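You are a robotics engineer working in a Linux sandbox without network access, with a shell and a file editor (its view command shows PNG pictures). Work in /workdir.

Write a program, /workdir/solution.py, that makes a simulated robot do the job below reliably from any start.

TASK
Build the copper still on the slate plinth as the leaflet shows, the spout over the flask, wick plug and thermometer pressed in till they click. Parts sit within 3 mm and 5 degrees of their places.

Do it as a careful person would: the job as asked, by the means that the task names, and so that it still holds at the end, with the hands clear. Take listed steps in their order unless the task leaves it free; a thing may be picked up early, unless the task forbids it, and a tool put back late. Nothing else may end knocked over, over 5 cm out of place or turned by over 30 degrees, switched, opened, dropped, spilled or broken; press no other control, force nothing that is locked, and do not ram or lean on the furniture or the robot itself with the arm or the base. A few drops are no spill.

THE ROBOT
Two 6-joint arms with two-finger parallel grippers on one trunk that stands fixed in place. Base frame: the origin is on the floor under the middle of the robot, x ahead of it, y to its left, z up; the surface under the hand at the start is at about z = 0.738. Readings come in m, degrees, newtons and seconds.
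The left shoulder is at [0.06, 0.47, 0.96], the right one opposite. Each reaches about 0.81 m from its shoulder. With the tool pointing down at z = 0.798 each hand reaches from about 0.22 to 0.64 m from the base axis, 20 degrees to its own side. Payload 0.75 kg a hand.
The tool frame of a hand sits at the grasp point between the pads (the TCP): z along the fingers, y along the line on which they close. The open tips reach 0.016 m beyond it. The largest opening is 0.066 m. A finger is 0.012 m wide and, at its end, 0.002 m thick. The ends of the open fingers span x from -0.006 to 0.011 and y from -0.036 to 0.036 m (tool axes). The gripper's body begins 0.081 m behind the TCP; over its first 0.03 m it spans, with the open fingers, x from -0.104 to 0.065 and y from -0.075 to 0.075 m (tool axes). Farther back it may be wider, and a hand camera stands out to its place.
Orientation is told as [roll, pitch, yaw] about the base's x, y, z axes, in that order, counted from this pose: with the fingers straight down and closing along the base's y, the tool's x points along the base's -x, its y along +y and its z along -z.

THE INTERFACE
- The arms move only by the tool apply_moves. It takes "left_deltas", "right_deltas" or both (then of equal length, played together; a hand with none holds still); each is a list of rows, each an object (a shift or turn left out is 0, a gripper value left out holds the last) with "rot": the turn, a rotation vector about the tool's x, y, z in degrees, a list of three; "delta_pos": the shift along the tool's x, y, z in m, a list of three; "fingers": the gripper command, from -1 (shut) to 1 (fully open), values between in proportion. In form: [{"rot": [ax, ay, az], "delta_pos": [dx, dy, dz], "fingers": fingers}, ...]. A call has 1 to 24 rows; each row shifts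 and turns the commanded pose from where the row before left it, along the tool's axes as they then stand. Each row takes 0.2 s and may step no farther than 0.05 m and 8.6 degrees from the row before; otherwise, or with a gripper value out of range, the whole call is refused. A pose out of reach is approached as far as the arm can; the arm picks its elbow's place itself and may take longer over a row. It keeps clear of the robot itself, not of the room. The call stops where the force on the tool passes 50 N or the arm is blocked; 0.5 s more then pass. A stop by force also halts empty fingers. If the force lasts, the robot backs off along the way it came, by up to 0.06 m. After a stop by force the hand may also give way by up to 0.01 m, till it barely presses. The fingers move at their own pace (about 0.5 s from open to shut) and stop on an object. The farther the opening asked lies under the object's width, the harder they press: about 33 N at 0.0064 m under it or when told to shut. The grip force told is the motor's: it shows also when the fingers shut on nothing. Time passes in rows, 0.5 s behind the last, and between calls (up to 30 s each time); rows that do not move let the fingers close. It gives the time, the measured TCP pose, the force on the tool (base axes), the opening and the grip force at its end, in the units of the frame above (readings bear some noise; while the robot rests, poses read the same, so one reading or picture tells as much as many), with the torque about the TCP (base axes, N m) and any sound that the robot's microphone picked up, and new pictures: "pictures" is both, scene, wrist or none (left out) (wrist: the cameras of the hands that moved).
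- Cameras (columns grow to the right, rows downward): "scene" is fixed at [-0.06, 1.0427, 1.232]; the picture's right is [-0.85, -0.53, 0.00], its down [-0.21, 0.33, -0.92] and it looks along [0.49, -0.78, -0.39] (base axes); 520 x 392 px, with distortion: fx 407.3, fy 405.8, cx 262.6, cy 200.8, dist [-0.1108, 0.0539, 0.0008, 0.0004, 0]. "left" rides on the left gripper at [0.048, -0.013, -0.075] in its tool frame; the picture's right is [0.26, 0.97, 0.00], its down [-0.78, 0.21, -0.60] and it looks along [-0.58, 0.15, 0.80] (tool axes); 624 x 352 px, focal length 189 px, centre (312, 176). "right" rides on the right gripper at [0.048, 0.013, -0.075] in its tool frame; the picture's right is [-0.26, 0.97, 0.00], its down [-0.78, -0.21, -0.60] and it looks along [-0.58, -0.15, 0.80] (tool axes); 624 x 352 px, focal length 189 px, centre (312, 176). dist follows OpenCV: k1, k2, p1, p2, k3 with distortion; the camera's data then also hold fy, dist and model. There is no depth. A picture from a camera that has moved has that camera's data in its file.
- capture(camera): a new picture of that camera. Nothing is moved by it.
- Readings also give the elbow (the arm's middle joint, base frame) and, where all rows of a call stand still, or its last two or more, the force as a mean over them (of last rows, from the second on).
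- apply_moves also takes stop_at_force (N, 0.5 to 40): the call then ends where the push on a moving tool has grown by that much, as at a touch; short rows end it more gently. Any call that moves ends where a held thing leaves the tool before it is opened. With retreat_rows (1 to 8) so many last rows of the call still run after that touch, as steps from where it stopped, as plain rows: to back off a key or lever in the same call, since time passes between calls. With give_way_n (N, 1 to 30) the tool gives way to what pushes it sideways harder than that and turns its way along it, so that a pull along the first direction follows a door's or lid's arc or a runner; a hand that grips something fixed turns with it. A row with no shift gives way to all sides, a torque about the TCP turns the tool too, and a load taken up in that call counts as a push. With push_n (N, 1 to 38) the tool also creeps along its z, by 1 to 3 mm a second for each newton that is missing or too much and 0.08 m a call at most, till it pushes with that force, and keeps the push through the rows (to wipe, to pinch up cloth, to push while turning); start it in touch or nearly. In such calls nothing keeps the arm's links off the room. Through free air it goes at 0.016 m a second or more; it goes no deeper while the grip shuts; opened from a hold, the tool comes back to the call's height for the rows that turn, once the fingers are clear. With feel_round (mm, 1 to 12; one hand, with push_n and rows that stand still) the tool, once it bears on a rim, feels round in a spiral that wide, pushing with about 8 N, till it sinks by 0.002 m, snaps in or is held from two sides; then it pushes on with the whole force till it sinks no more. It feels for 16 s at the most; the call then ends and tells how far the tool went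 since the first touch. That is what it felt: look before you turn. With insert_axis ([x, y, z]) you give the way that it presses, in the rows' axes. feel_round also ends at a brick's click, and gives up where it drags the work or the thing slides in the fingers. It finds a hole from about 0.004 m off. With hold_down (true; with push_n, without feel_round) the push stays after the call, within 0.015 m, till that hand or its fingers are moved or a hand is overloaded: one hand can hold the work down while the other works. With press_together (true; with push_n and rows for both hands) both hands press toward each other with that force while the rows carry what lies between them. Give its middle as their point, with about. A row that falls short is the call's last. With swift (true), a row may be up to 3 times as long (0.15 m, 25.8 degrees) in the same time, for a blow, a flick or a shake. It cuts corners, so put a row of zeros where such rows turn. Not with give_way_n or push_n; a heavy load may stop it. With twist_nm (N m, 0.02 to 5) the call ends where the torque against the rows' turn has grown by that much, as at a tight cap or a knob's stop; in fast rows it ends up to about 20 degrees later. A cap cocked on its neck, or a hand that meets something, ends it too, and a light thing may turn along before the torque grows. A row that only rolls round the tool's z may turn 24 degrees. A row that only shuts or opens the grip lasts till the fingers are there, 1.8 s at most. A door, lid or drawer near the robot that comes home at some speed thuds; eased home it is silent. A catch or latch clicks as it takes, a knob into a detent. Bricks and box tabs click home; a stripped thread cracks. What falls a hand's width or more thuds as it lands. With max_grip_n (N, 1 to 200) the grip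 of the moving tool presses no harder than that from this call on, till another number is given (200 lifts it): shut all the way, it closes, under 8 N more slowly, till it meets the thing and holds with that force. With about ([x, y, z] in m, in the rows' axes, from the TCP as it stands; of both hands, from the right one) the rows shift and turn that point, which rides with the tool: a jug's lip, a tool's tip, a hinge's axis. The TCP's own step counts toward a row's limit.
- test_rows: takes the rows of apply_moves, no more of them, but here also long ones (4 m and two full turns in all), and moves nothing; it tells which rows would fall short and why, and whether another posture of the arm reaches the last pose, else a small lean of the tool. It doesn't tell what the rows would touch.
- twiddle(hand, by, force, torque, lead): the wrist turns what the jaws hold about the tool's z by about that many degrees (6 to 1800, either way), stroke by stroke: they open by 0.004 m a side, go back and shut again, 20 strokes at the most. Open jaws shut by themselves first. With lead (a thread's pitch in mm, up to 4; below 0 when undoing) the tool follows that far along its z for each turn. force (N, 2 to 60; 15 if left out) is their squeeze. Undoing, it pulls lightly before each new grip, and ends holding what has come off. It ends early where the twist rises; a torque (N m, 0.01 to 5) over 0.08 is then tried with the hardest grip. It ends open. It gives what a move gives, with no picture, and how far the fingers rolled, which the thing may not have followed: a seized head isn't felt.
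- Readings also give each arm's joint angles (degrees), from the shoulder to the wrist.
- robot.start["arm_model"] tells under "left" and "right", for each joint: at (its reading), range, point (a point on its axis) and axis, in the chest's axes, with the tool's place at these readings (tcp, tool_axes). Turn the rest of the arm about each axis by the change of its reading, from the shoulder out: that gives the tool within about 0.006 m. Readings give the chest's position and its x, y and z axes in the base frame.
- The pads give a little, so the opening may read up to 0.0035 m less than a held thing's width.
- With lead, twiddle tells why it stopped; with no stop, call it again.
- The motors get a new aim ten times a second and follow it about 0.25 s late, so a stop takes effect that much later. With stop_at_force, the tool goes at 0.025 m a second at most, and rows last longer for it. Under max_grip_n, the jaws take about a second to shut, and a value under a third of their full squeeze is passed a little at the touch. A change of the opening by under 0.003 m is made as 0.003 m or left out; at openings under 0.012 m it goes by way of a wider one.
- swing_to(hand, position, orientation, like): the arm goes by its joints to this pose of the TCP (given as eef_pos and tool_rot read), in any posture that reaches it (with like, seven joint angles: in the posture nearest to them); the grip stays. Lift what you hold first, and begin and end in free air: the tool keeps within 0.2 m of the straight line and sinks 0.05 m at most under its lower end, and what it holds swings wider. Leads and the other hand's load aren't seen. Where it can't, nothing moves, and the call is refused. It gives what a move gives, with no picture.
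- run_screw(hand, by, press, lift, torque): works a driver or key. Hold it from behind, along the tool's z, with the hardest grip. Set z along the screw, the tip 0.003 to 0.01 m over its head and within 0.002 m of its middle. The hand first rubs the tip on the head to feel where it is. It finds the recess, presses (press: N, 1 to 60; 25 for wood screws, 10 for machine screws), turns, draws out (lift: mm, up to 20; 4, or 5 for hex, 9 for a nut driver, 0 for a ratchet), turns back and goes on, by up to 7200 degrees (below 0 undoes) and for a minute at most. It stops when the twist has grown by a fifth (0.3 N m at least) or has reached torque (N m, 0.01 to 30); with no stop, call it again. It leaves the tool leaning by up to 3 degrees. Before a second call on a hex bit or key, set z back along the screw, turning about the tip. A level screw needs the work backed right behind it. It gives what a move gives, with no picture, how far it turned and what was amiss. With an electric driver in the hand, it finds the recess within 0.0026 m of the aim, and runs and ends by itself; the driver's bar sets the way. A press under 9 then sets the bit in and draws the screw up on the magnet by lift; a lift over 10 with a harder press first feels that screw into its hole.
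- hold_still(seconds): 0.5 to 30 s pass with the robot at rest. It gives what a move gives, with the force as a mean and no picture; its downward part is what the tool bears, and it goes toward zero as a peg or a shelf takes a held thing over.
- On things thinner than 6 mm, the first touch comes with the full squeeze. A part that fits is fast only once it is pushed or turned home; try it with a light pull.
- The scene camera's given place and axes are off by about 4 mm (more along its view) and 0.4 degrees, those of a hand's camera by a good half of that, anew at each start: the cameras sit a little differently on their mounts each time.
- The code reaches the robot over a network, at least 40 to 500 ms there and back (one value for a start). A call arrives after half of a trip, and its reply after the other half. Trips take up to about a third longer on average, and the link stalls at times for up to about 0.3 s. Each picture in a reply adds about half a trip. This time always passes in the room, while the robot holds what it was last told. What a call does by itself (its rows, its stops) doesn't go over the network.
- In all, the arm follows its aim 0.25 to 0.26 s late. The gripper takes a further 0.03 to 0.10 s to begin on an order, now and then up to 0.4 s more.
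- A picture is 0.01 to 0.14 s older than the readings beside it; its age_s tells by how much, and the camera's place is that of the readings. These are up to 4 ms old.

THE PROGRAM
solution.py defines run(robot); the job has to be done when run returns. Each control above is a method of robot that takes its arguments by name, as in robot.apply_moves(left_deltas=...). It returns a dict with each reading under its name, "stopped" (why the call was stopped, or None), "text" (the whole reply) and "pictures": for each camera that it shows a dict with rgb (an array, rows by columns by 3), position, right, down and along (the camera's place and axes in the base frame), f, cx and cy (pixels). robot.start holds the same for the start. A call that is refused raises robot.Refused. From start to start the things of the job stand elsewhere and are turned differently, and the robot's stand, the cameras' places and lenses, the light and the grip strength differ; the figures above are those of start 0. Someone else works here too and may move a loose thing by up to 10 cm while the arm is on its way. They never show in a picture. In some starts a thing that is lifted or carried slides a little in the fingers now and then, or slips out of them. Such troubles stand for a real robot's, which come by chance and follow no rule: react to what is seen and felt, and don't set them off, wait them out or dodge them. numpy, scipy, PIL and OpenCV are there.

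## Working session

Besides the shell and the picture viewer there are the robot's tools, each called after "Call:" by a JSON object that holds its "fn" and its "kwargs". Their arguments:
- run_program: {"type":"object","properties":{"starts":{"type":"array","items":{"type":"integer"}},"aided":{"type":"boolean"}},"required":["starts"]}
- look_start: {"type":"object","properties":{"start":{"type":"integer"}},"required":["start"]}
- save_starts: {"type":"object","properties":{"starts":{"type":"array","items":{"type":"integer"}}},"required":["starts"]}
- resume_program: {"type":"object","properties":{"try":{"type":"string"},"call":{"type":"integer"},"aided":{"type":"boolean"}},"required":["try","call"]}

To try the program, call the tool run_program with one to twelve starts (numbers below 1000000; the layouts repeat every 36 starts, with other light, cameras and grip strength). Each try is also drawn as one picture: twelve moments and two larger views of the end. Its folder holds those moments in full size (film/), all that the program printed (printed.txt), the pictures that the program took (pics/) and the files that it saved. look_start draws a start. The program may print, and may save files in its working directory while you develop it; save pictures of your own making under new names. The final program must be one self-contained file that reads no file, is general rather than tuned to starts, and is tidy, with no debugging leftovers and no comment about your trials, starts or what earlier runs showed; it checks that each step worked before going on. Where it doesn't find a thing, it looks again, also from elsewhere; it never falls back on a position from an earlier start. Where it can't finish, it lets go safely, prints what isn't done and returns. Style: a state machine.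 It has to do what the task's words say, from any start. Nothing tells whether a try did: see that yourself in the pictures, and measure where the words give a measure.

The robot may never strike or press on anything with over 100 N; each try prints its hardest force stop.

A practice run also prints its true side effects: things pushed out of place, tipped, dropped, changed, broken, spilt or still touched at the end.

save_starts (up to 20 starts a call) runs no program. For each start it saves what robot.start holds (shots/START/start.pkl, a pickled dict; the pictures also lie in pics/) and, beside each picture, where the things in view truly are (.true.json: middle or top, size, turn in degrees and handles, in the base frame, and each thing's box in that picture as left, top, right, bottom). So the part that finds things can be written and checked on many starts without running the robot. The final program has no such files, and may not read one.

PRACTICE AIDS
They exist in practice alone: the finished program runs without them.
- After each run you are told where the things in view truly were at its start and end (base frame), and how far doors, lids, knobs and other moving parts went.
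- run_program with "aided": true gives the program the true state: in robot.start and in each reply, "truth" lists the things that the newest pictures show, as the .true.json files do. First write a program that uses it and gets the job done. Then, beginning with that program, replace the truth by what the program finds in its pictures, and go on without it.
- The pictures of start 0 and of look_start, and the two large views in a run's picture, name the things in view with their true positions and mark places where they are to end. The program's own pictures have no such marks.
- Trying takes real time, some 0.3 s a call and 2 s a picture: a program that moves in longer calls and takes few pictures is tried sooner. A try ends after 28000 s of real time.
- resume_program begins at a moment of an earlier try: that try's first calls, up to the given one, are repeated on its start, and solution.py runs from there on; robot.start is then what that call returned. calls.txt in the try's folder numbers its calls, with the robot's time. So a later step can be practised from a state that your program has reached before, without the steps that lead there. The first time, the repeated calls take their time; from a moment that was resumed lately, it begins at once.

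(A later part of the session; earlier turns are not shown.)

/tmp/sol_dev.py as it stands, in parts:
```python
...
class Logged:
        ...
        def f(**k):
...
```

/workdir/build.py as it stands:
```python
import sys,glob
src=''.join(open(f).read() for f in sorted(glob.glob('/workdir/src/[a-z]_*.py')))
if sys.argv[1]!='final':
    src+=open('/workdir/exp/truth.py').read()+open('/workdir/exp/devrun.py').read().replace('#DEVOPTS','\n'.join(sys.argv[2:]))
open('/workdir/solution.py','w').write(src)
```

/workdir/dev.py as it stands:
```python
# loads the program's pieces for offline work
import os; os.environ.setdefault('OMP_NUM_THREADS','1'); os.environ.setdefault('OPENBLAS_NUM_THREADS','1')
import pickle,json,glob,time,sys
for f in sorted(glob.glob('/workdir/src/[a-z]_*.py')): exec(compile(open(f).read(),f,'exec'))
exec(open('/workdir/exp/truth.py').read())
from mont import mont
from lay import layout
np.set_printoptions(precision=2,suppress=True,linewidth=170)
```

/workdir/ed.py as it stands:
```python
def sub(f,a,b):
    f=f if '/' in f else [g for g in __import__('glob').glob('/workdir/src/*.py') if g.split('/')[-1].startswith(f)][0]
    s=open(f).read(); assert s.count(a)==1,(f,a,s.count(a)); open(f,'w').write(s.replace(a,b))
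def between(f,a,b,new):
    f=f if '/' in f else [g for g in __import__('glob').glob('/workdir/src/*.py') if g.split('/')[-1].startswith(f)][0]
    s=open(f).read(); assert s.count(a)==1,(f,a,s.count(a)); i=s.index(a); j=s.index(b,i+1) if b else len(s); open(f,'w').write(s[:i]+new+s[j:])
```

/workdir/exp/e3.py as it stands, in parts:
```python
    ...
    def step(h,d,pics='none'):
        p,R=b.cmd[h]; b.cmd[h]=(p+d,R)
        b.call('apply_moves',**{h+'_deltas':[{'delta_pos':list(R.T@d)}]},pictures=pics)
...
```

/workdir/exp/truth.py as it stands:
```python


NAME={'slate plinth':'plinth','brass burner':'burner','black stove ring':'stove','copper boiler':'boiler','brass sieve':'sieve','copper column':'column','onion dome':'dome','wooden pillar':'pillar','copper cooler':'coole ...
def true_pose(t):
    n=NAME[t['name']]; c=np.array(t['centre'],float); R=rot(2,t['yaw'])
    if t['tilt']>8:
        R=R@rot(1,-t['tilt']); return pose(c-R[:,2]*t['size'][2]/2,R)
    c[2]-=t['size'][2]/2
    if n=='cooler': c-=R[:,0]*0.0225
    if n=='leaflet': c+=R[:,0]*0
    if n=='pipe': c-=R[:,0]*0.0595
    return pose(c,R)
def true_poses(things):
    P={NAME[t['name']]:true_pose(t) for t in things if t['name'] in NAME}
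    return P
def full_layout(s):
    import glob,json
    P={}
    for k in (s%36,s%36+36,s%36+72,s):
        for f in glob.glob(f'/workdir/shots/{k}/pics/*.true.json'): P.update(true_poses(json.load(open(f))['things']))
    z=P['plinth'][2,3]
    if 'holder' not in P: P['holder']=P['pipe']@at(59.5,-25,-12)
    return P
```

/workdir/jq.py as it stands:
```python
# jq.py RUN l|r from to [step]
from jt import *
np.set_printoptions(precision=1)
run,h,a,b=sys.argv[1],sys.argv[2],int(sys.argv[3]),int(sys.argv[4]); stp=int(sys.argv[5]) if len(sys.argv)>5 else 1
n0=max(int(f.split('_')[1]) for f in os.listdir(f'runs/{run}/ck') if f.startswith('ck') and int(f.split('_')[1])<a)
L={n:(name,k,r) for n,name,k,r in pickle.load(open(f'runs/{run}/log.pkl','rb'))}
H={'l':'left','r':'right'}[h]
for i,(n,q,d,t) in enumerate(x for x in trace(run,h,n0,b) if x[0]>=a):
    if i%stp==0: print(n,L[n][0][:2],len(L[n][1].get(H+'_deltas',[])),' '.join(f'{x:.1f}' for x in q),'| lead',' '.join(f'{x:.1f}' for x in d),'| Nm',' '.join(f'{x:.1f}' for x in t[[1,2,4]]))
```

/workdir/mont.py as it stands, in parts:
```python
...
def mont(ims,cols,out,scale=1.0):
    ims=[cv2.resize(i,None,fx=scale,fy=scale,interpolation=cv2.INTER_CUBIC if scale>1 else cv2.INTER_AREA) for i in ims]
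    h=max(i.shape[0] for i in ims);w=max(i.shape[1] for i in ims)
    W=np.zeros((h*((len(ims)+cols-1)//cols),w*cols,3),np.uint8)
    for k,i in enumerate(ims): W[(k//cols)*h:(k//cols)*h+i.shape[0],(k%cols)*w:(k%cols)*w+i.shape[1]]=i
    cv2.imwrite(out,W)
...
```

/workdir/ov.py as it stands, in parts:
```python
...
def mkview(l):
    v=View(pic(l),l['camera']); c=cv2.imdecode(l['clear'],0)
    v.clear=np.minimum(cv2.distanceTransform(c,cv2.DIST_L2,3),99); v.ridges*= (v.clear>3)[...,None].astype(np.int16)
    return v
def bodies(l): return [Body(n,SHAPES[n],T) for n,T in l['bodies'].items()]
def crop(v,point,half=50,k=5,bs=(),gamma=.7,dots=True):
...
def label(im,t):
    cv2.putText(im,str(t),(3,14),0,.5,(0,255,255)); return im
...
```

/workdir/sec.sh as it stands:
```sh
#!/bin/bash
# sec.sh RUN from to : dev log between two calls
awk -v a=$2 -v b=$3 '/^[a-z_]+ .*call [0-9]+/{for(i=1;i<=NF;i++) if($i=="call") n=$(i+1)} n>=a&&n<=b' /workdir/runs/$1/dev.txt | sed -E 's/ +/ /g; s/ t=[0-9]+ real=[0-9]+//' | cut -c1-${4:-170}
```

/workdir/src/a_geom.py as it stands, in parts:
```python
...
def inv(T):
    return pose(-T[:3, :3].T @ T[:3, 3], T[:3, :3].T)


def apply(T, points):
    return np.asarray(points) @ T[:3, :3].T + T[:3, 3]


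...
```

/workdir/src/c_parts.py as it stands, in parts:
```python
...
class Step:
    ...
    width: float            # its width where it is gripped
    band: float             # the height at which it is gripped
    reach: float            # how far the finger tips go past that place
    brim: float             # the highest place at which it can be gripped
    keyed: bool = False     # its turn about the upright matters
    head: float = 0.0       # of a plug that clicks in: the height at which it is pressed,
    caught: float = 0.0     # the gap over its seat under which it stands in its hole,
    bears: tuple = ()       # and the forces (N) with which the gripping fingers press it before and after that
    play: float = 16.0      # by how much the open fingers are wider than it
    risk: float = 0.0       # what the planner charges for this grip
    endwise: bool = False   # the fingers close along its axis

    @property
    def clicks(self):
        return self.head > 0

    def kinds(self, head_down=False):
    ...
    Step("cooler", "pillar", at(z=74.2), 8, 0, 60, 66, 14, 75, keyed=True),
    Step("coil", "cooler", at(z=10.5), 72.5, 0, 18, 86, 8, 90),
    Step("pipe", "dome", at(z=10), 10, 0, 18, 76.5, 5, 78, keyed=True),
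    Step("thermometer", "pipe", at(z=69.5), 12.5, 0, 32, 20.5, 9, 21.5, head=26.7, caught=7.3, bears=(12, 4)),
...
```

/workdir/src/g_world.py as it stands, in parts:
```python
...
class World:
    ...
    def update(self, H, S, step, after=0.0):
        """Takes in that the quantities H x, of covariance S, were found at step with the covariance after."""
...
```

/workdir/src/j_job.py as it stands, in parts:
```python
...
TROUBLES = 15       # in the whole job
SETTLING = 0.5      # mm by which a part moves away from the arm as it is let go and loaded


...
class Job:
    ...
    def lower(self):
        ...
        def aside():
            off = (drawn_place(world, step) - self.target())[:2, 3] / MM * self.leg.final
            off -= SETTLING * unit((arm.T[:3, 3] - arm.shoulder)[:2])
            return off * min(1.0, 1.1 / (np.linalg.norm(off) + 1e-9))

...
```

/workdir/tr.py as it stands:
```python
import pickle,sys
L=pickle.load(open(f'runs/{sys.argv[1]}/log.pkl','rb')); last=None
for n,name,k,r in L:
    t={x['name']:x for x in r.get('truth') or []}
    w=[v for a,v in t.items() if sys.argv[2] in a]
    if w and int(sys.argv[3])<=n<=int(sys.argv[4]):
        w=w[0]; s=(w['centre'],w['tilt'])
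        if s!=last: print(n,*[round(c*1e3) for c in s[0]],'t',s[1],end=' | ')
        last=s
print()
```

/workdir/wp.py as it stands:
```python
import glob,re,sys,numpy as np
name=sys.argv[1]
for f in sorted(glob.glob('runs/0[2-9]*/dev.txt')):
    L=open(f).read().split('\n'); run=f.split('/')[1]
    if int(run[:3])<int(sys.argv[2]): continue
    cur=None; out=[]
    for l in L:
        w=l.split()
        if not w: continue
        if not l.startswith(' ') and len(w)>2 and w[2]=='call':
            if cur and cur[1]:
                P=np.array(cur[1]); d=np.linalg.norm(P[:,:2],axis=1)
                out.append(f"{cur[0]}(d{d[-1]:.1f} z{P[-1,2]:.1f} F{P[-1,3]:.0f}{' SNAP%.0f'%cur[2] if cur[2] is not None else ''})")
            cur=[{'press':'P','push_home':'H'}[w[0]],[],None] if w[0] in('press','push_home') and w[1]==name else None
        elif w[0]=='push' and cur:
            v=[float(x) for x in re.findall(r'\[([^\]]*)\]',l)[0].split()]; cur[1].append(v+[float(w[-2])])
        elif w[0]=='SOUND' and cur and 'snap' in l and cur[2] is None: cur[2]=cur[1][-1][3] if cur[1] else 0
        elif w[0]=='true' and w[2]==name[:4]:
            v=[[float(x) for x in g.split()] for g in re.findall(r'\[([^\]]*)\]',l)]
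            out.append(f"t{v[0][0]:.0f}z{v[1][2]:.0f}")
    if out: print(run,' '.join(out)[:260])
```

```bash
cd /workdir && cat > e.py <<'E'
from ed import *
sub('j_','''SETTLING = 0.5      # mm by which a part moves away from the arm as it is let go and loaded
''','')
sub('j_',"off -= SETTLING * unit","off -= step.settling * unit")
sub('c_','''    play: float = 16.0 ''','''    settling: float = 0.6   # how far it moves away from the arm as it is set down and loaded
    play: float = 16.0 ''')
sub('c_','''72.5, 0, 18, 86, 8, 90),''','''72.5, 0, 18, 86, 8, 90, settling=1.0),''')
sub('c_','''76.5, 5, 78, keyed=True),''','''76.5, 5, 78, keyed=True, settling=1.1),''')
E
python e.py; ./sec.sh 060_start221 840 935 210 | grep -v -E "travel|push " | head -50
```

```text
press thermometer call 850
 look 854 r 0.1s pipe(0.66,275,2) ther(0.57,89,0) ther(0.58,88,0) | err vs pipe [-1.8 -1.8 0.5] tilt 0.5/[0]
 look 855 l 0.2s pipe(0.52,65,0) | err vs pipe [-1.8 -1.8 0.5] tilt 0.6/[0]
retry thermometer call 856
 look 858 r 0.1s pipe(0.65,250,2) ther(0.55,88,0) ther(0.55,86,0) | err vs pipe [-2.5 -1.5 1.1] tilt 0.1/[1]
 look 859 l 0.2s pipe(0.44,103,1) therNone | err vs pipe [-2.2 -1.5 1. ] tilt 0.1/[1]
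insert thermometer call 859
 look 862 r 0.1s pipe(0.66,271,1) ther(0.57,88,0) ther(0.6,87,0) | err vs pipe [-1.5 -2.4 0.6] tilt 0.7/[1]
 look 863 l 0.2s pipe(0.49,70,0) | err vs pipe [-1.4 -2.3 0.6] tilt 0.7/[1]
 settle 2x [-0. -0.4 -0.3] [ 0.3 -0.6 -0.5]
 sink 869 True -0.6,0.5,16.8(F-1.6) -0.0,0.9,13.5(o0.02 F3.2) 0.1,0.9,13.5(o0.29 F1.9) 0.5,1.3,13.4(o0.48 F3.5) 0.5,1.5,13.3(o0.73 F5.5)
press thermometer call 869
 look 874 r 0.2s pipe(0.66,279,0) ther(0.59,89,0) ther(0.62,87,0) | err vs pipe [-1.8 -2.6 0.4] tilt 0.2/[1]
 look 875 l 0.2s pipe(0.49,69,0) | err vs pipe [-1.9 -2.6 0.4] tilt 0.2/[1]
retry thermometer call 876
 look 878 r 0.2s pipe(0.67,266,1) ther(0.55,90,0) ther(0.54,88,0) | err vs pipe [-1.6 -2.2 1. ] tilt 0.3/[0]
 look 879 l 0.2s pipe(0.45,93,0) | err vs pipe [-1.5 -2.2 1. ] tilt 0.3/[0]
insert thermometer call 879
 look 882 r 0.2s pipe(0.67,279,0) ther(0.58,88,0) ther(0.58,87,0) | err vs pipe [-1.9 -2.8 0.6] tilt 0.4/[1]
 look 883 l 0.2s pipe(0.51,70,0) | err vs pipe [-1.8 -1.8 0.6] tilt 0.4/[1]
 settle 10x [-0.2 -0.1 -1.6] [ 0.2 -0.2 0.2]
 sink 897 True -0.8,-0.1,18.1(F-0.5) -0.4,1.4,17.3(o0.07 F0.3) -0.3,0.9,13.7(o0.11 F2.1) -0.1,1.2,13.6(o0.29 F3.8) 0.6,1.8,13.4(o0.48 F4.4)
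press thermometer call 897
 look 902 r 0.2s pipe(0.65,273,1) ther(0.58,88,0) ther(0.59,86,0) | err vs pipe [-1.5 -2.7 0.5] tilt 0.1/[1]
 look 903 l 0.2s pipe(0.49,62,0) | err vs pipe [-1.5 -2.8 0.5] tilt 0.1/[1]
retry thermometer call 904
 look 906 r 0.2s pipe(0.64,260,1) ther(0.56,89,0) ther(0.59,88,0) | err vs pipe [-0.9 -2.1 0.8] tilt 0.3/[1]
 look 907 l 0.2s pipe(0.48,94,1) ther(0.28,16,0) therNone | err vs pipe [-0.8 -2.1 0.8] tilt 0.4/[1]
 look 909 l 0.2s pipe(0.68,130,1) | err vs pipe [-0.7 -2.2 0.9] tilt 0.4/[1]
insert thermometer call 909
 look 912 r 0.2s pipe(0.65,272,1) ther(0.57,88,0) ther(0.58,88,0) | err vs pipe [-0.7 -2.6 0. ] tilt 0.3/[1]
 look 913 l 0.3s pipe(0.69,129,0) ther(0.23,22,0) ther(0.42,23,1) | err vs pipe [ 1.9 -1.2 -0.1] tilt 1.1/[1]
 settle 6x [ 0.5 0.5 -1.2] [ 0.6 -0.1 0.2]
 sink 924 True -1.6,-1.6,17.7(F-0.9) -1.5,-1.6,12.2(o-0.16 F-0.3) -1.1,-1.3,10.8(o-0.03 F2.3) -0.4,-0.3,10.9(o0.12 F2.3) -0.4,-0.2,10.4(o0.33 F3.8) -0.2,-0.4,9.7(o0.50 F4.8)
press thermometer call 924
 look 927 r 0.2s pipe(0.62,286,1) ther(0.61,67,3) ther(0.63,68,2) | err vs pipe [-0. -1.4 -0.1] tilt 1.0/[1]
 look 928 l 0.3s pipe(0.68,114,1) therNone | err vs pipe [-0.3 -1.5 -0. ] tilt 1.0/[1]
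release thermometer call 928
check thermometer call 931
 look 932 r 0.1s ther(0.54,99,1) pipe(0.61,106,3) | err vs pipe [ 1. -0.8 -0.5] tilt 0.2/[1]
 look 933 l 0.2s pipe(0.69,126,0) ther(0.52,63,1) | err vs pipe [ 1. -0.8 -0.2] tilt 0.1/[1]
 true seat ther [1] [ 0.2 -0.2 6. ] pl [ 0.5 -1.3 5.5] est [ 1.8 -0.5 7. ]
choose thermometer call 933
push_home thermometer call 933
 look 938 l 0.2s pipe(0.69,194,5) ther(0.61,102,3) | err vs pipe [ 0.8 -0.6 -0.3] tilt 0.1/[1]
 settle 4x [-0.6 0.5 1.1] [-0.8 0.5 -0.3]
 settle 2x [0. 0.1 0.9] [-0.3 0.1 -0.2]
 sink 951 True 2.9,-2.3,4.3(F-0.6) 4.4,-4.0,3.6(o0.02 F6.1) 5.1,-4.4,3.4(o0.24 F7.7) 5.3,-4.4,3.3(o0.27 F9.3) 5.9,-4.6,3.5(o0.53 F10.3)
 SOUND 957 ['heard: snap']
```

```bash
cd /workdir && python build.py dev && df -h /workdir | tail -1
```

```text
/dev/vda        252G   22G   60G  27% /
```

Call:
{"fn": "run_program", "kwargs": {"starts": [237,248,235,232,244], "aided": true}}

```text
start 237: the program ran to its end; ended at 1819 s after 1114 calls; force stops 0; side effects: none; picture: runs/061_start237/film.png
truly, at the start (base frame, m): slate plinth middle [0.632, -0.08, 0.754], turned -157.0 degrees; brass burner middle [0.276, 0.138, 0.755], turned -159.0 degrees; black stove ring middle [0.364, 0.069, 0.77], turned 76.0 degrees; copper boiler middle [0.516, 0.304, 0.781], turned 16.0 degrees; brass sieve middle [0.389, 0.286, 0.758], turned -45.0 degrees; copper column middle [0.304, -0.131, 0.766], turned -170.0 degrees; onion dome middle [0.296, 0.318, 0.773], turned 106.0 degrees; wooden pillar middle [0.282, -0.262, 0.782], turned -172.0 degrees; copper cooler middle [0.307, -0.487, 0.782], turned -119.0 degrees; cooling coil middle [0.368, -0.275, 0.788], turned -27.0 degrees; receiving flask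 middle [0.68, -0.398, 0.772], turned 36.0 degrees; swan neck pipe middle [0.506, -0.432, 0.794], turned -101.0 degrees; wick plug middle [0.422, -0.054, 0.75], turned 160.0 degrees; round thermometer middle [0.356, -0.39, 0.754], turned -57.0 degrees; knurled spindle middle [0.414, 0.417, 0.791], turned -92.0 degrees; black hand wheel middle [0.329, 0.427, 0.757], turned -92.0 degrees
truly, at the end (base frame, m): slate plinth middle [0.597, -0.103, 0.754], turned 175.0 degrees; brass burner middle [0.682, -0.11, 0.775], turned 126.0 degrees; black stove ring middle [0.681, -0.11, 0.79], turned 23.0 degrees; copper boiler middle [0.682, -0.11, 0.851], turned -68.0 degrees; copper column middle [0.682, -0.109, 0.906], turned 94.0 degrees; onion dome middle [0.683, -0.109, 0.953], turned 0.0 degrees; wooden pillar middle [0.563, -0.099, 0.802], turned 61.0 degrees; copper cooler middle [0.541, -0.098, 0.876], turned 177.0 degrees; cooling coil middle [0.564, -0.099, 0.893], turned -107.0 degrees; receiving flask middle [0.49, -0.093, 0.792], turned 71.0 degrees; swan neck pipe middle [0.624, -0.104, 0.972], turned 175.0 degrees; knurled spindle middle [0.414, 0.417, 0.791], turned -92.0 degrees; black thumb nut middle [0.331, 0.505, 0.758], turned -92.0 degrees; black hand wheel middle [0.329, 0.427, 0.757], turned -92.0 degrees; brass spacer middle [0.416, 0.492, 0.771], turned -92.0 degrees; black thumb nut middle [0.333, 0.57, 0.758], turned -92.0 degrees
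The still is built.
VERDICT cooler 1.5 z-0.2 t0 y2; coil 2.1 z0.8 t0 y0;

start 248: the program ran to its end; ended at 2306 s after 1217 calls; force stops 0; side effects: none; picture: runs/061_start248/film.png
truly, at the start (base frame, m): slate plinth middle [0.545, -0.021, 0.749], turned -169.0 degrees; brass burner middle [0.462, 0.176, 0.75], turned 57.0 degrees; black stove ring middle [0.243, 0.208, 0.765], turned -174.0 degrees; copper boiler middle [0.47, 0.288, 0.776], turned 99.0 degrees; brass sieve middle [0.272, 0.082, 0.753], turned -100.0 degrees; copper column middle [0.367, 0.135, 0.761], turned 180.0 degrees; onion dome middle [0.343, 0.343, 0.768], turned 21.0 degrees; wooden pillar middle [0.274, -0.221, 0.777], turned -146.0 degrees; copper cooler middle [0.333, -0.428, 0.777], turned -108.0 degrees; cooling coil middle [0.595, -0.191, 0.783], turned 131.0 degrees; receiving flask middle [0.325, -0.001, 0.767], turned 166.0 degrees; swan neck pipe middle [0.482, -0.344, 0.789], turned -90.0 degrees; wick plug middle [0.587, -0.324, 0.745], turned -134.0 degrees; round thermometer middle [0.575, -0.395, 0.749], turned 82.0 degrees; knurled spindle middle [0.353, 0.456, 0.786], turned -89.0 degrees; leaflet middle [0.664, 0.321, 0.868], turned -89.0 degrees
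truly, at the end (base frame, m): slate plinth middle [0.514, -0.049, 0.749], turned 177.0 degrees; brass burner middle [0.599, -0.055, 0.77], turned 31.0 degrees; black stove ring middle [0.6, -0.054, 0.785], turned 179.0 degrees; copper boiler middle [0.6, -0.053, 0.846], turned -11.0 degrees; copper column middle [0.6, -0.053, 0.901], turned 150.0 degrees; onion dome middle [0.599, -0.054, 0.948], turned -58.0 degrees; wooden pillar middle [0.48, -0.048, 0.797], turned -154.0 degrees; copper cooler middle [0.458, -0.047, 0.871], turned 176.0 degrees; cooling coil middle [0.48, -0.049, 0.888], turned 151.0 degrees; receiving flask middle [0.407, -0.042, 0.787], turned 157.0 degrees; swan neck pipe middle [0.541, -0.052, 0.966], turned 178.0 degrees; round thermometer middle [0.597, 0.094, 0.746], turned -148.0 degrees; brass spacer middle [0.35, 0.601, 0.766], turned -89.0 degrees; peg board middle [0.307, 0.53, 0.762], turned -89.0 degrees; red crossbar middle [0.466, 0.543, 0.748], turned -89.0 degrees; pipe holder middle [0.457, -0.345, 0.769], turned -90.0 degrees
Not in place: thermometer
VERDICT coil 2.1 z0.8 t0 y-0; thermometer 142.4 z-257.9 t49 y0;

start 235: the program ran to its end; ended at 1779 s after 1100 calls; force stops 0; side effects: none; picture: runs/061_start235/film.png
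truly, at the start (base frame, m): slate plinth middle [0.618, -0.115, 0.75], turned 30.0 degrees; brass burner middle [0.364, -0.053, 0.751], turned 179.0 degrees; black stove ring middle [0.407, 0.203, 0.766], turned -91.0 degrees; copper boiler middle [0.511, 0.185, 0.777], turned -107.0 degrees; brass sieve middle [0.397, 0.068, 0.754], turned -129.0 degrees; copper column middle [0.655, 0.15, 0.762], turned 169.0 degrees; onion dome middle [0.488, 0.302, 0.769], turned 57.0 degrees; wooden pillar middle [0.371, -0.241, 0.778], turned -104.0 degrees; copper cooler middle [0.348, -0.37, 0.778], turned -11.0 degrees; cooling coil middle [0.326, -0.467, 0.784], turned 12.0 degrees; receiving flask middle [0.687, -0.376, 0.768], turned -167.0 degrees; swan neck pipe middle [0.557, -0.39, 0.79], turned -92.0 degrees; wick plug middle [0.668, -0.288, 0.746], turned 101.0 degrees; round thermometer middle [0.42, -0.518, 0.75], turned -116.0 degrees; pipe holder middle [0.532, -0.39, 0.77], turned -92.0 degrees; knurled spindle middle [0.511, 0.434, 0.787], turned -94.0 degrees
truly, at the end (base frame, m): slate plinth middle [0.581, -0.139, 0.75], turned 5.0 degrees; brass burner middle [0.497, -0.145, 0.771], turned 161.0 degrees; black stove ring middle [0.496, -0.145, 0.786], turned -131.0 degrees; copper boiler middle [0.496, -0.145, 0.847], turned -151.0 degrees; copper column middle [0.496, -0.144, 0.902], turned 121.0 degrees; onion dome middle [0.496, -0.145, 0.949], turned -68.0 degrees; wooden pillar middle [0.616, -0.135, 0.798], turned -146.0 degrees; copper cooler middle [0.639, -0.133, 0.872], turned 4.0 degrees; cooling coil middle [0.615, -0.136, 0.889], turned -47.0 degrees; receiving flask middle [0.689, -0.129, 0.788], turned -176.0 degrees; swan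 neck pipe middle [0.555, -0.141, 0.968], turned 5.0 degrees; round thermometer middle [0.496, -0.145, 1.009], turned 27.0 degrees; black hand wheel middle [0.427, 0.447, 0.753], turned -94.0 degrees; black thumb nut middle [0.433, 0.524, 0.754], turned -94.0 degrees; knurled spindle middle [0.511, 0.434, 0.787], turned -94.0 degrees; black thumb nut middle [0.437, 0.589, 0.754], turned -94.0 degrees
The still is built.
VERDICT column 2.4 z0.5 t0 y0;

start 232: the program ran to its end; ended at 1027 s after 511 calls; force stops 0; side effects: none; picture: runs/061_start232/film.png
truly, at the start (base frame, m): slate plinth middle [0.478, -0.062, 0.756], turned 172.0 degrees; brass burner middle [0.366, 0.101, 0.756], turned 3.0 degrees; black stove ring middle [0.536, 0.133, 0.771], turned 40.0 degrees; copper boiler middle [0.372, 0.188, 0.782], turned 8.0 degrees; brass sieve middle [0.264, -0.112, 0.76], turned -5.0 degrees; copper column middle [0.516, 0.275, 0.767], turned -155.0 degrees; onion dome middle [0.298, 0.346, 0.774], turned 85.0 degrees; wooden pillar middle [0.446, -0.258, 0.783], turned 40.0 degrees; copper cooler middle [0.25, -0.462, 0.784], turned -93.0 degrees; cooling coil middle [0.235, -0.354, 0.789], turned -131.0 degrees; receiving flask middle [0.238, -0.255, 0.773], turned 11.0 degrees; swan neck pipe middle [0.476, -0.434, 0.795], turned -97.0 degrees; wick plug middle [0.395, -0.401, 0.752], turned 167.0 degrees; round thermometer middle [0.564, -0.342, 0.756], turned 6.0 degrees; pipe holder middle [0.451, -0.432, 0.775], turned -97.0 degrees
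truly, at the end (base frame, m): slate plinth middle [0.478, -0.062, 0.756], turned 172.0 degrees; brass burner middle [0.561, -0.074, 0.776], turned -20.0 degrees; black stove ring middle [0.536, 0.133, 0.771], turned 40.0 degrees; copper boiler middle [0.372, 0.188, 0.782], turned 8.0 degrees; brass sieve middle [0.264, -0.112, 0.76], turned -5.0 degrees; copper column middle [0.516, 0.275, 0.767], turned -155.0 degrees; onion dome middle [0.298, 0.346, 0.774], turned 85.0 degrees; wooden pillar middle [0.443, -0.058, 0.803], turned 59.0 degrees; copper cooler middle [0.25, -0.462, 0.784], turned -93.0 degrees; cooling coil middle [0.235, -0.354, 0.789], turned -131.0 degrees; receiving flask middle [0.37, -0.048, 0.793], turned 14.0 degrees; swan neck pipe middle [0.476, -0.434, 0.795], turned -97.0 degrees; wick plug middle [0.395, -0.401, 0.752], turned 167.0 degrees; round thermometer middle [0.564, -0.342, 0.756], turned 6.0 degrees; knurled spindle middle [0.402, 0.451, 0.793], turned -93.0 degrees; black hand wheel middle [0.318, 0.462, 0.758], turned -93.0 degrees
Not in place: wick, stove, boiler, sieve, column, dome, cooler, coil, pipe, thermometer
VERDICT wick 370.5 z-25.8 t111 y-0; stove 208.5 z-20.5 t0 y-0; boiler 323.6 z-70.5 t0 y-0; sieve 300.6 z-130.0 t0 y-0; column 351.9 z-140.5 t0 y0; dome 496.0 z-180.5 t0 y-0; cooler 428.0 z-94.2 t0 y95; coil 362.7 z-105.2 t0 y0; pipe 311.3 z-178.5 t0 y91; thermometer 268.2 z-259.5 t0 y-0;

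start 244: the program ran to its end; ended at 1533 s after 988 calls; force stops 0; side effects: none; picture: runs/061_start244/film.png
truly, at the start (base frame, m): slate plinth middle [0.648, -0.176, 0.761], turned 142.0 degrees; brass burner middle [0.422, -0.198, 0.761], turned 125.0 degrees; black stove ring middle [0.436, -0.055, 0.776], turned -7.0 degrees; copper boiler middle [0.495, 0.079, 0.787], turned -149.0 degrees; brass sieve middle [0.347, -0.016, 0.765], turned 53.0 degrees; copper column middle [0.403, 0.204, 0.772], turned -99.0 degrees; onion dome middle [0.613, 0.051, 0.779], turned 2.0 degrees; wooden pillar middle [0.378, -0.499, 0.788], turned 74.0 degrees; copper cooler middle [0.309, -0.398, 0.789], turned -177.0 degrees; cooling coil middle [0.349, -0.175, 0.794], turned -96.0 degrees; receiving flask middle [0.457, -0.402, 0.778], turned -21.0 degrees; swan neck pipe middle [0.645, -0.433, 0.8], turned -95.0 degrees; wick plug middle [0.289, -0.245, 0.757], turned -134.0 degrees; round thermometer middle [0.437, -0.31, 0.761], turned -107.0 degrees; pipe holder middle [0.62, -0.432, 0.78], turned -95.0 degrees
truly, at the end (base frame, m): slate plinth middle [0.607, -0.175, 0.761], turned 131.0 degrees; brass burner middle [0.662, -0.239, 0.781], turned 58.0 degrees; black stove ring middle [0.662, -0.239, 0.796], turned -33.0 degrees; copper boiler middle [0.662, -0.239, 0.857], turned 180.0 degrees; copper column middle [0.663, -0.239, 0.912], turned -142.0 degrees; onion dome middle [0.663, -0.238, 0.959], turned -100.0 degrees; wooden pillar middle [0.584, -0.148, 0.808], turned 111.0 degrees; copper cooler middle [0.568, -0.131, 0.883], turned 131.0 degrees; cooling coil middle [0.583, -0.149, 0.9], turned -44.0 degrees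; receiving flask middle [0.536, -0.093, 0.798], turned 7.0 degrees; swan neck pipe middle [0.623, -0.193, 0.978], turned 132.0 degrees; round thermometer middle [0.663, -0.238, 1.02], turned -35.0 degrees; black thumb nut middle [0.4, 0.479, 0.764], turned -93.0 degrees; black hand wheel middle [0.397, 0.401, 0.763], turned -93.0 degrees; knurled spindle middle [0.481, 0.39, 0.798], turned -93.0 degrees; black thumb nut middle [0.403, 0.544, 0.764], turned -93.0 degrees
The still is built.
VERDICT
```

```bash
cd /workdir && ./ds.sh $(ls runs | grep ^061) | cut -c1-1300; python wp.py wick 61; python wp.py thermometer 61
```

```text
== 061_start232
surv@8 no-cool no-coil no-pipe no-ther no-wick insp@52 insp@59 | burn@68Rc2 | flas@131Rc1 | pill@178Rc1 surv@228 no-wick insp@274 surv@281 insp@326 insp@333 insp@339 surv@347 no-wick insp@392 insp@399 insp@407 surv@418 insp@463 insp@470 no-wick insp@480 insp@489 insp@499 <Not in place: wick, stove, boiler, sieve, column, dome, cooler, coil, > <VERDICT wick 370.5 z-25.8 t111 y-0; stove 208.5 z-20.5 t0 y-0; boiler 323.6 z-70.5 t0 y-0; sieve 300.6 z-130.0 t0 y-0; column 351.9 z-140.5 t0 y0; dome 496.0 z-180.5 t0 y>
== 061_start235
surv@8 no-flas no-wick insp@52 insp@60 | plin@68R>tc5 | plin@97R>tc1 | burn@125Rc1 | flas@179Rc3 | pill@248Rc2 <TROUBLE 256 approach the pillar is not where it was> surv@257 | pill@302Rc2 | wick@357R>tsc11 | wick@391Rc5 t1 s0.0z5 p0.8 e0.2 push@433 snap452 | stov@460L>tc5 | stov@491Rc2 retr@532 | boil@555L>tc3 | boil@585Rc1 | siev@644Rc2 t0 s0.0 p1.5 e2.2 | colu@693L>tc4 | colu@721Rc1 | dome@779Lc6 | cool@832Rc5 | coil@882Rc3 | pipe@944Rc3 | ther@1001Rc2 t1 s0.4z5 p1.5 e0.8 push@1059 snap1088 <The still is built.> <VERDICT column 2.4 z0.5 t0 y0;>
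== 061_start237
surv@8 no-flas no-wick insp@52 insp@59 | plin@67R>tc1 | plin@94R>tc2 | plin@122R>tc1 | plin@150R>tc13 | plin@178R>tc1 | burn@206Rc8 | flas@260Rc1 | pill@316Rc2 | wick@371R>tc10 | wick@402Rc7 t2 s0.0z6 p0.5 e0.5 push@450 snap469 | stov@476Rc6 | boil@532L>tc6 | boil@565Rc4 | siev@620L>tc6 | siev@654Rc4 | colu@706Rc4 | dome@763L>tc6 | dome@798Rc4 | cool@857Rc4 | coil@905Rc2 t0 s0.5 p2.7 e1.7 | pipe@973Rc6 t0 s0.9 p2.3 e0.9 | ther@1027Rc6 t2 s0.8z6 p1.4 e3.8 push@1083 snap1102 t0 s0.8 p1.4 e3.5 <The still is built.> <VERDICT cooler 1.5 z-0.2 t0 y2; coil 2.1 z0.8 t0 y0;>
== 061_start244
surv@8 no-pipe no-wick insp@52 | plin@59R>tc3 | burn@87Rc2 | flas@143Rc1 | pill@200Rc1 | wick@251R>tc8 | wick@282Rc5 t0 s1.1z6 p1.1 e1.3 push@326 snap345 | stov@352Rc3 | boil@411Rc3 | siev@469Rc2 | colu@522L>tc4 | colu@549Rc2 | dome@602L>tc6 | dome@632Rc2 | cool@683Rc4 | coil@739Rc2 | pipe@801R>hc7 stray pipe [6.8 1.8 0.5] 5 | pipe@860Rc4 | ther@910Rc3 stray thermometer [-0.3 0.3 0.7] 4 t0 s1.1z5 p1.1 e2.0 push@960 snap975 <The still is built.> <VERDICT>
== 061_start248
surv@8 no-boil stray pipe [-4.7 0.8 7.8] 2 no-ther no-wick insp@52 insp@58 | plin@64R>tc9 | burn@94L>tc5 | burn@122Rc3 retr@171 | flas@193Rc1 | pill@242Rc1 <TROUBLE 254 lift the right arm fell short (stopped in row 5 (right han> surv@258 | pill@303Rc1 | wick@351R>tc8 | wick@382Rc5 t1 s1.0z7 p1.2 e1.0 push@422 snap442 | stov@449L>tc7 | stov@475Rc4 | boil@534Lc5 t0 s1.4 p2.2 e1.4 | siev@590Rc3 t0 s1.4 p2.1 e2.1 | colu@638Rc2 | dome@698Lc6 | cool@754Rc4 | coil@811Rc1 t0 s0.6 p2.1 e0.7 | pipe@873Rc4 | ther@937Rc3 thud983 stray thermometer [ 3.2 -12.1 4.7] 8 t49 s143.1z-257 p142.4 e3.7 | ther@988Rc3 <TROUBLE 994 approach the thermometer is not where it was> surv@995 no-coil no-ther insp@1039 insp@1049 surv@1058 insp@1103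 surv@1110 insp@1155 no-ther surv@1162 insp@1206 <Not in place: thermometer> <VERDICT coil 2.1 z0.8 t0 y-0; thermometer 142.4 z-257.9 t49 y0;>
061_start235 t1z5 H(d1.0 z-5.0 F25 SNAP5) t0z0
061_start237 P(d0.5 z6.6 F5) t2z6 H(d0.7 z-5.3 F28 SNAP17) t0z0
061_start244 t0z6 H(d0.7 z-4.6 F22 SNAP10) t0z0
061_start248 t1z7 H(d0.6 z-6.8 F27 SNAP18) t0z0
061_start235 P(d0.8 z6.9 F12) t1z5 H(d1.0 z-7.0 F39 SNAP23) t0z-1
061_start237 t2z6 H(d1.5 z-4.2 F30 SNAP24) t0z0
061_start244 t0z5 H(d0.4 z-4.1 F22 SNAP6) t0z0
061_start248 t49z-257
```

```bash
cd /workdir && grep -E "find wick|^inspect|^survey" runs/061_start232/dev.txt | sed -E 's/ +/ /g; s/ t=[0-9]+ real=[0-9]+//' | cut -c1-120 | head -40; ./sec.sh 061_start248 965 990 230 | grep -v travel; grep -E "find ther|^inspect|^survey" runs/061_start248/dev.txt | sed -E 's/ +/ /g; s/ t=[0-9]+ real=[0-9]+//' | cut -c1-120 | tail -22
```

```text
survey call 8
 find wick no 26,19@40,-40t127*5mm 14,20@62,38t60 7,22@25,-37t180 3s
 find wick no 42,17@41,-40t60*4mm 7,29@53,54t0 16,18@25,-37t127 4s
 find wick no 42,22@41,-41t60*5mm 15,18@24,-37t90 17,16@26,-42t0 3s
inspect call 52
 find wick no 53,22@40,-40t90*3mm 8,29@53,53t180 17,15@23,-47t60 5s
inspect call 59
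 find wick no 50,22@40,-40t90*4mm 12,16@23,-46t180 15,14@26,-42t60 5s
survey wick call 228
 find wick no 39,19@41,-40t60*5mm 9,28@53,53t180 11,21@48,-49t180 3s
inspect wick call 274
 find wick no 52,21@40,-40t90*3mm 7,26@53,53t180 16,15@26,-42t180 5s
survey wick call 281
 find wick no 48,22@40,-40t90*5mm 12,26@25,-36t127 7,22@51,29t127 4s
inspect wick call 326
 find wick no 51,21@40,-40t90*4mm 11,24@25,-36t0 9,22@51,28t90 5s
inspect wick call 333
 find wick no 46,19@40,-40t90*4mm 11,21@26,-50t180 8,18@63,38t90 6s
inspect wick call 339
 find wick no 51,20@40,-40t90*4mm 8,22@51,29t127 6,28@25,-36t90 8s
survey wick call 347
 find wick no 44,23@41,-40t127*1mm 7,41@53,54t0 9,26@55,29t180 4s
inspect wick call 392
 find wick no 51,19@40,-40t90*4mm 8,32@56,-6t127 7,34@53,54t180 6s
inspect wick call 399
 find wick no 49,20@40,-40t90*4mm 7,37@53,54t0 8,19@55,29t180 6s
inspect wick call 407
 find wick no 46,19@40,-40t90*4mm 6,29@53,53t180 9,18@51,29t180 8s
survey wick call 418
 find wick no 42,18@41,-40t60*4mm 7,30@53,53t180 8,19@63,37t60 5s
inspect wick call 463
 find wick no 45,17@40,-40t90*4mm 12,27@48,-49t180 8,30@53,53t180 8s
inspect wick call 470
 find wick no 49,16@40,-40t90*4mm 6,30@53,54t0 10,21@63,37t60 8s
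inspect wick call 480
 find wick no 49,15@40,-40t90*3mm 12,21@25,-34t60 9,21@51,27t60 8s
inspect wick call 489
 find wick no 53,18@40,-40t90*4mm 12,20@26,-42t180 9,23@27,-49t180 7s
inspect wick call 499
 find wick no 51,16@40,-40t90*3mm 6,26@38,-3t0 5,27@53,53t180 9s
insert thermometer call 967
 look 970 r 0.2s ther(0.57,59,2) ther(0.61,59,0) | err vs pipe [ 1.1 0. -1.4] tilt 0.1/[2]
 look 971 l 0.2s pipe(0.56,107,2) | err vs pipe [ 1. 0. -1.4] tilt 0.1/[2]
 settle 4x [-0.4 0.3 0.5] [ 0. -0.1 -0.1]
 sink 979 True 0.1,-0.5,16.0(F-0.5) 1.0,0.4,10.6(o-0.37 F0.9) 1.7,1.2,9.3(o-0.37 F1.2) 3.1,2.9,7.5(o0.28 F9.7) 2.6,2.5,7.2(o0.64 F8.5)
press thermometer call 979
 look 980 r 0.2s ther(0.57,61,1) ther(0.56,60,0) pipeNone | err vs pipe [ 2. 1.2 -0. ] tilt 1.0/[1]
 look 981 l 0.2s pipe(0.55,105,2) | err vs pipe [0.8 0.4 0.2] tilt 1.0/[1]
release thermometer call 981
 SOUND 983 ['heard: thud']
check thermometer call 984
 look 985 r 0.2s ther(0.11,84,6) pipe(0.53,62,2) | err vs pipe [ 12.1 -142.6 258.9] tilt 0.2/[49]
 look 986 l 0.2s pipe(0.59,94,1) ther(0.07,39,0) | err vs pipe [ 12. -142.6 259. ] tilt 0.2/[49]
 stray thermometer [ 3.2 -12.1 4.7] 8
 true seat ther [49] [ 19.6 -141.8 -257.4] pl [ 17.9 -141.3 -257.9] est [-3.5 -1.3 2.2]
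 look 987 r 0.2s pipe(0.52,72,2) ther(0.38,65,6) | err vs pipe [ 15.6 -153.9 268.4] tilt 7.4/[49]
 look 988 l 0.2s pipe(0.53,127,2) ther(0.05,16,0) | err vs pipe [ 15.6 -153.9 268.5] tilt 7.5/[49]
choose thermometer call 988
approach thermometer call 988 right onto=pipe risk=0 cost=2.7 q=[36. 33. 62. 6. 33. -3.]
 look 994 r 0.2s ther(0.17,111,1) ther(0.17,115,1) pipe(0.54,65,2) | err vs plin [ 17.3 -152.9 270. ] tilt 7.5/[49]
TROUBLE 994 approach the thermometer is not where it was
 find thermometer YES *0mm 28,48@57,-39t0*0mm 35,28@58,-19t90 16,14@58,12t90 5s
inspect call 58
survey pillar call 258
survey thermometer call 995
 find thermometer no 9,24@57,64t90 12,16@49,0t90 10,14@52,-0t90 2s
inspect thermometer call 1039
 find thermometer no 7,25@55,65t49 9,16@50,-0t90 8,11@57,9t49*30mm 2s
 find thermometer no 7,24@55,66t49 8,22@57,64t90 9,14@53,-0t90 2s
inspect thermometer call 1049
 find thermometer no 9,18@59,11t90*15mm 10,17@52,-0t90 9,16@50,-0t90 3s
survey thermometer call 1058
 find thermometer no 8,20@60,10t90*8mm 6,19@37,45t90 5,16@49,-1t49 4s
inspect thermometer call 1103
 find thermometer no 12,19@60,10t90*8mm 7,17@58,13t90 5,18@38,45t180 4s
survey thermometer call 1110
 find thermometer no 12,17@67,-1t90 9,19@48,0t90 8,20@64,-1t49 4s
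inspect thermometer call 1155
 find thermometer no 13,17@52,-0t90 10,17@58,13t90 10,15@55,-0t90 4s
survey thermometer call 1162
 find thermometer no 14,18@65,-1t90 12,16@50,0t90 6,21@55,67t49 3s
inspect thermometer call 1206
 find thermometer no 10,19@60,11t90*15mm 8,17@65,-1t90 11,13@53,0t90 4s
```

```bash
cd /workdir && cat > pv.py <<'E'
from ov import *
# pv.py RUN thing half k n...: crops round the true place of a thing
run,name,half,k=sys.argv[1],sys.argv[2],int(sys.argv[3]),int(sys.argv[4]); ims=[]
log=pickle.load(open(f'runs/{run}/log.pkl','rb'))
for n in map(int,sys.argv[5:]):
    fs=sorted(glob.glob(f'runs/{run}/looks/*.pkl'),key=lambda f:abs(int(f[-8:-4])-n)); l=pickle.load(open(fs[0],'rb')); raw={}
    for m,_,_,r in log:
        if m<=l['n']+8: raw.update({t['name']:t for t in r.get('truth') or []})
    c=[t['centre'] for t in raw.values() if NAME.get(t['name'])==name][0]
    p=apply(l['bodies']['plinth']@inv(true_poses(raw.values())['plinth']),np.array(c))
    ims.append(label(crop(mkview(l),p,half,k,bodies(l)),f"{l['n']} {np.linalg.norm(l['camera'][:3,3]-p):.2f}"))
mont(ims,max(1,1300//(2*half*k)),'v/o.png',1)
E
ls runs/061_start232/looks | tr '\n' ' ' | sed 's/.pkl//g' | cut -c1-900; python pv.py 061_start232 wick 40 4 55 57 59 277 279 281 329 333
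```

```text
0054 0056 0059 0062 0065 0068 0073 0075 0086 0094 0096 0099 0105 0106 0109 0110 0116 0117 0130 0131 0137 0139 0140 0145 0147 0150 0153 0154 0157 0158 0163 0164 0177 0178 0183 0185 0186 0191 0193 0196 0201 0202 0205 0206 0213 0214 0227 0228 0276 0278 0281 0328 0330 0333 0335 0337 0339 0342 0344 0347 0394 0396 0399 0402 0404 0407 0412 0415 0418 0465 0467 0470 0474 0477 0480 0483 0486 0489 0493 0496 0499 0502 0505 0507 
```

View /workdir/v/o.png

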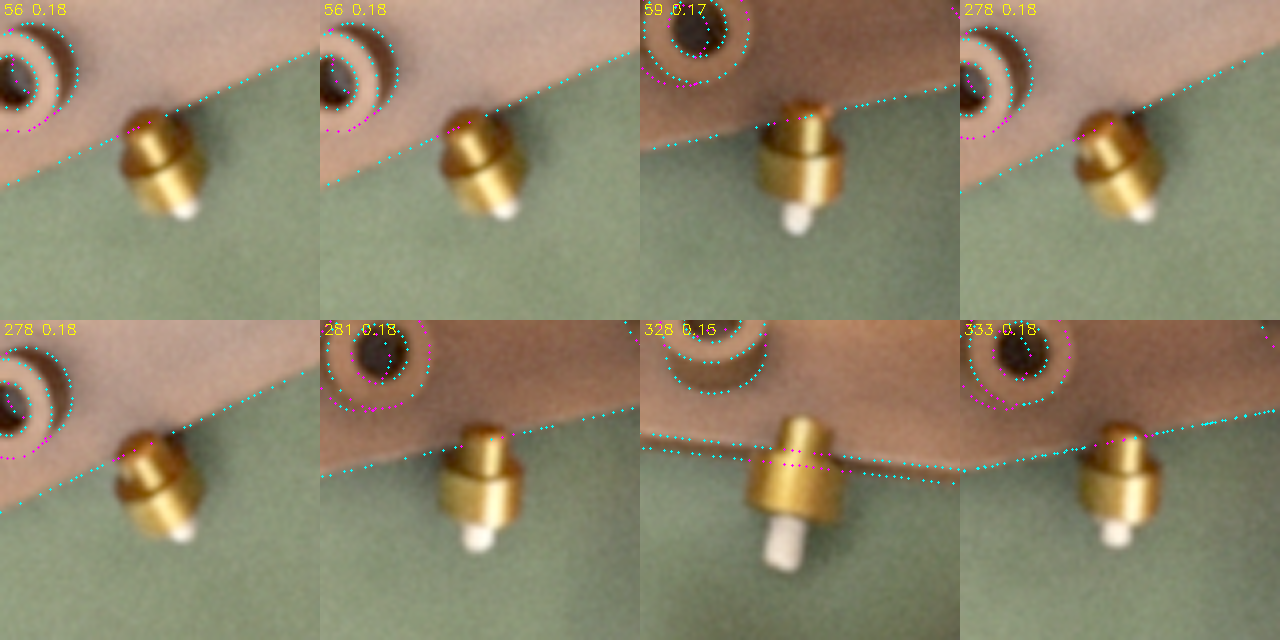

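```bash
cd /workdir && for t in thermo "neck pipe" dome column; do python tr.py 061_start248 "$t" 968 990; echo; done; python jq.py 061_start248 r 975 984; ls runs/061_start248/looks | tail -16 | tr '\n' ' ' | sed 's/.pkl//g'; python pv.py 061_start248 thermometer 55 3 971 980 981 1105 1107 1110 1158 1210
```

```text
968 598 -55 1026 t 2 | 969 599 -55 1023 t 2 | 970 599 -55 1022 t 2 | 972 599 -55 1024 t 2 | 973 599 -55 1025 t 2 | 974 599 -54 1025 t 2 | 975 599 -55 1025 t 2 | 976 599 -54 1020 t 1 | 977 600 -53 1019 t 1 | 978 602 -52 1017 t 1 | 979 601 -52 1017 t 1 | 983 558 6 774 t 89 | 984 597 94 746 t 49 | 

968 540 -52 966 t 0 | 977 541 -52 966 t 0 | 978 542 -50 967 t 1 | 979 541 -51 967 t 0 | 983 541 -52 966 t 0 | 

968 599 -54 948 t 0 | 978 600 -53 948 t 1 | 979 600 -53 948 t 0 | 983 599 -54 948 t 0 | 

968 600 -54 901 t 0 | 977 600 -53 901 t 0 | 

975 ap 2 34.2 45.2 34.6 16.2 61.7 150.3 | lead 0.1 -1.2 -0.3 0.2 -0.1 0.1 | Nm 0.3 0.4 0.2
976 ap 2 34.2 45.8 34.4 16.3 61.6 150.3 | lead 0.1 -0.8 -0.2 0.0 -0.2 0.1 | Nm -0.6 -0.6 -0.3
977 ap 1 34.2 46.3 33.6 16.3 61.9 150.5 | lead 0.1 -0.8 0.5 -0.0 -0.5 -0.2 | Nm -0.8 0.9 1.5
978 ap 1 34.2 46.2 34.5 16.6 60.6 150.3 | lead 0.1 -0.2 -0.3 -0.3 0.8 0.0 | Nm -6.6 -4.7 -1.9
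979 ap 1 34.2 46.1 34.7 16.6 60.7 150.2 | lead 0.1 0.2 -0.5 -0.3 0.8 0.1 | Nm -5.7 -3.4 -0.8
980 ap 1 34.2 46.1 34.7 16.6 60.7 150.2 | lead 0.1 0.2 -0.5 -0.3 0.8 0.1 | Nm -6.1 -3.1 -0.4
982 ap 2 34.2 46.0 34.8 16.6 60.7 150.3 | lead 0.1 -1.1 -0.6 0.1 -0.2 -0.0 | Nm -1.4 -0.3 0.4
983 ap 1 34.2 46.1 35.6 16.6 59.9 150.2 | lead 0.1 -1.2 -1.5 0.1 0.7 0.1 | Nm -0.3 -1.2 -1.2
984 ap 11 34.2 50.9 19.6 14.7 70.4 155.2 | lead 0.3 0.9 -4.0 -0.2 1.5 0.4 | Nm 0.4 0.9 1.2
0994 1041 1044 1049 1053 1055 1058 1105 1107 1110 1157 1159 1162 1208 1210 1213 
```

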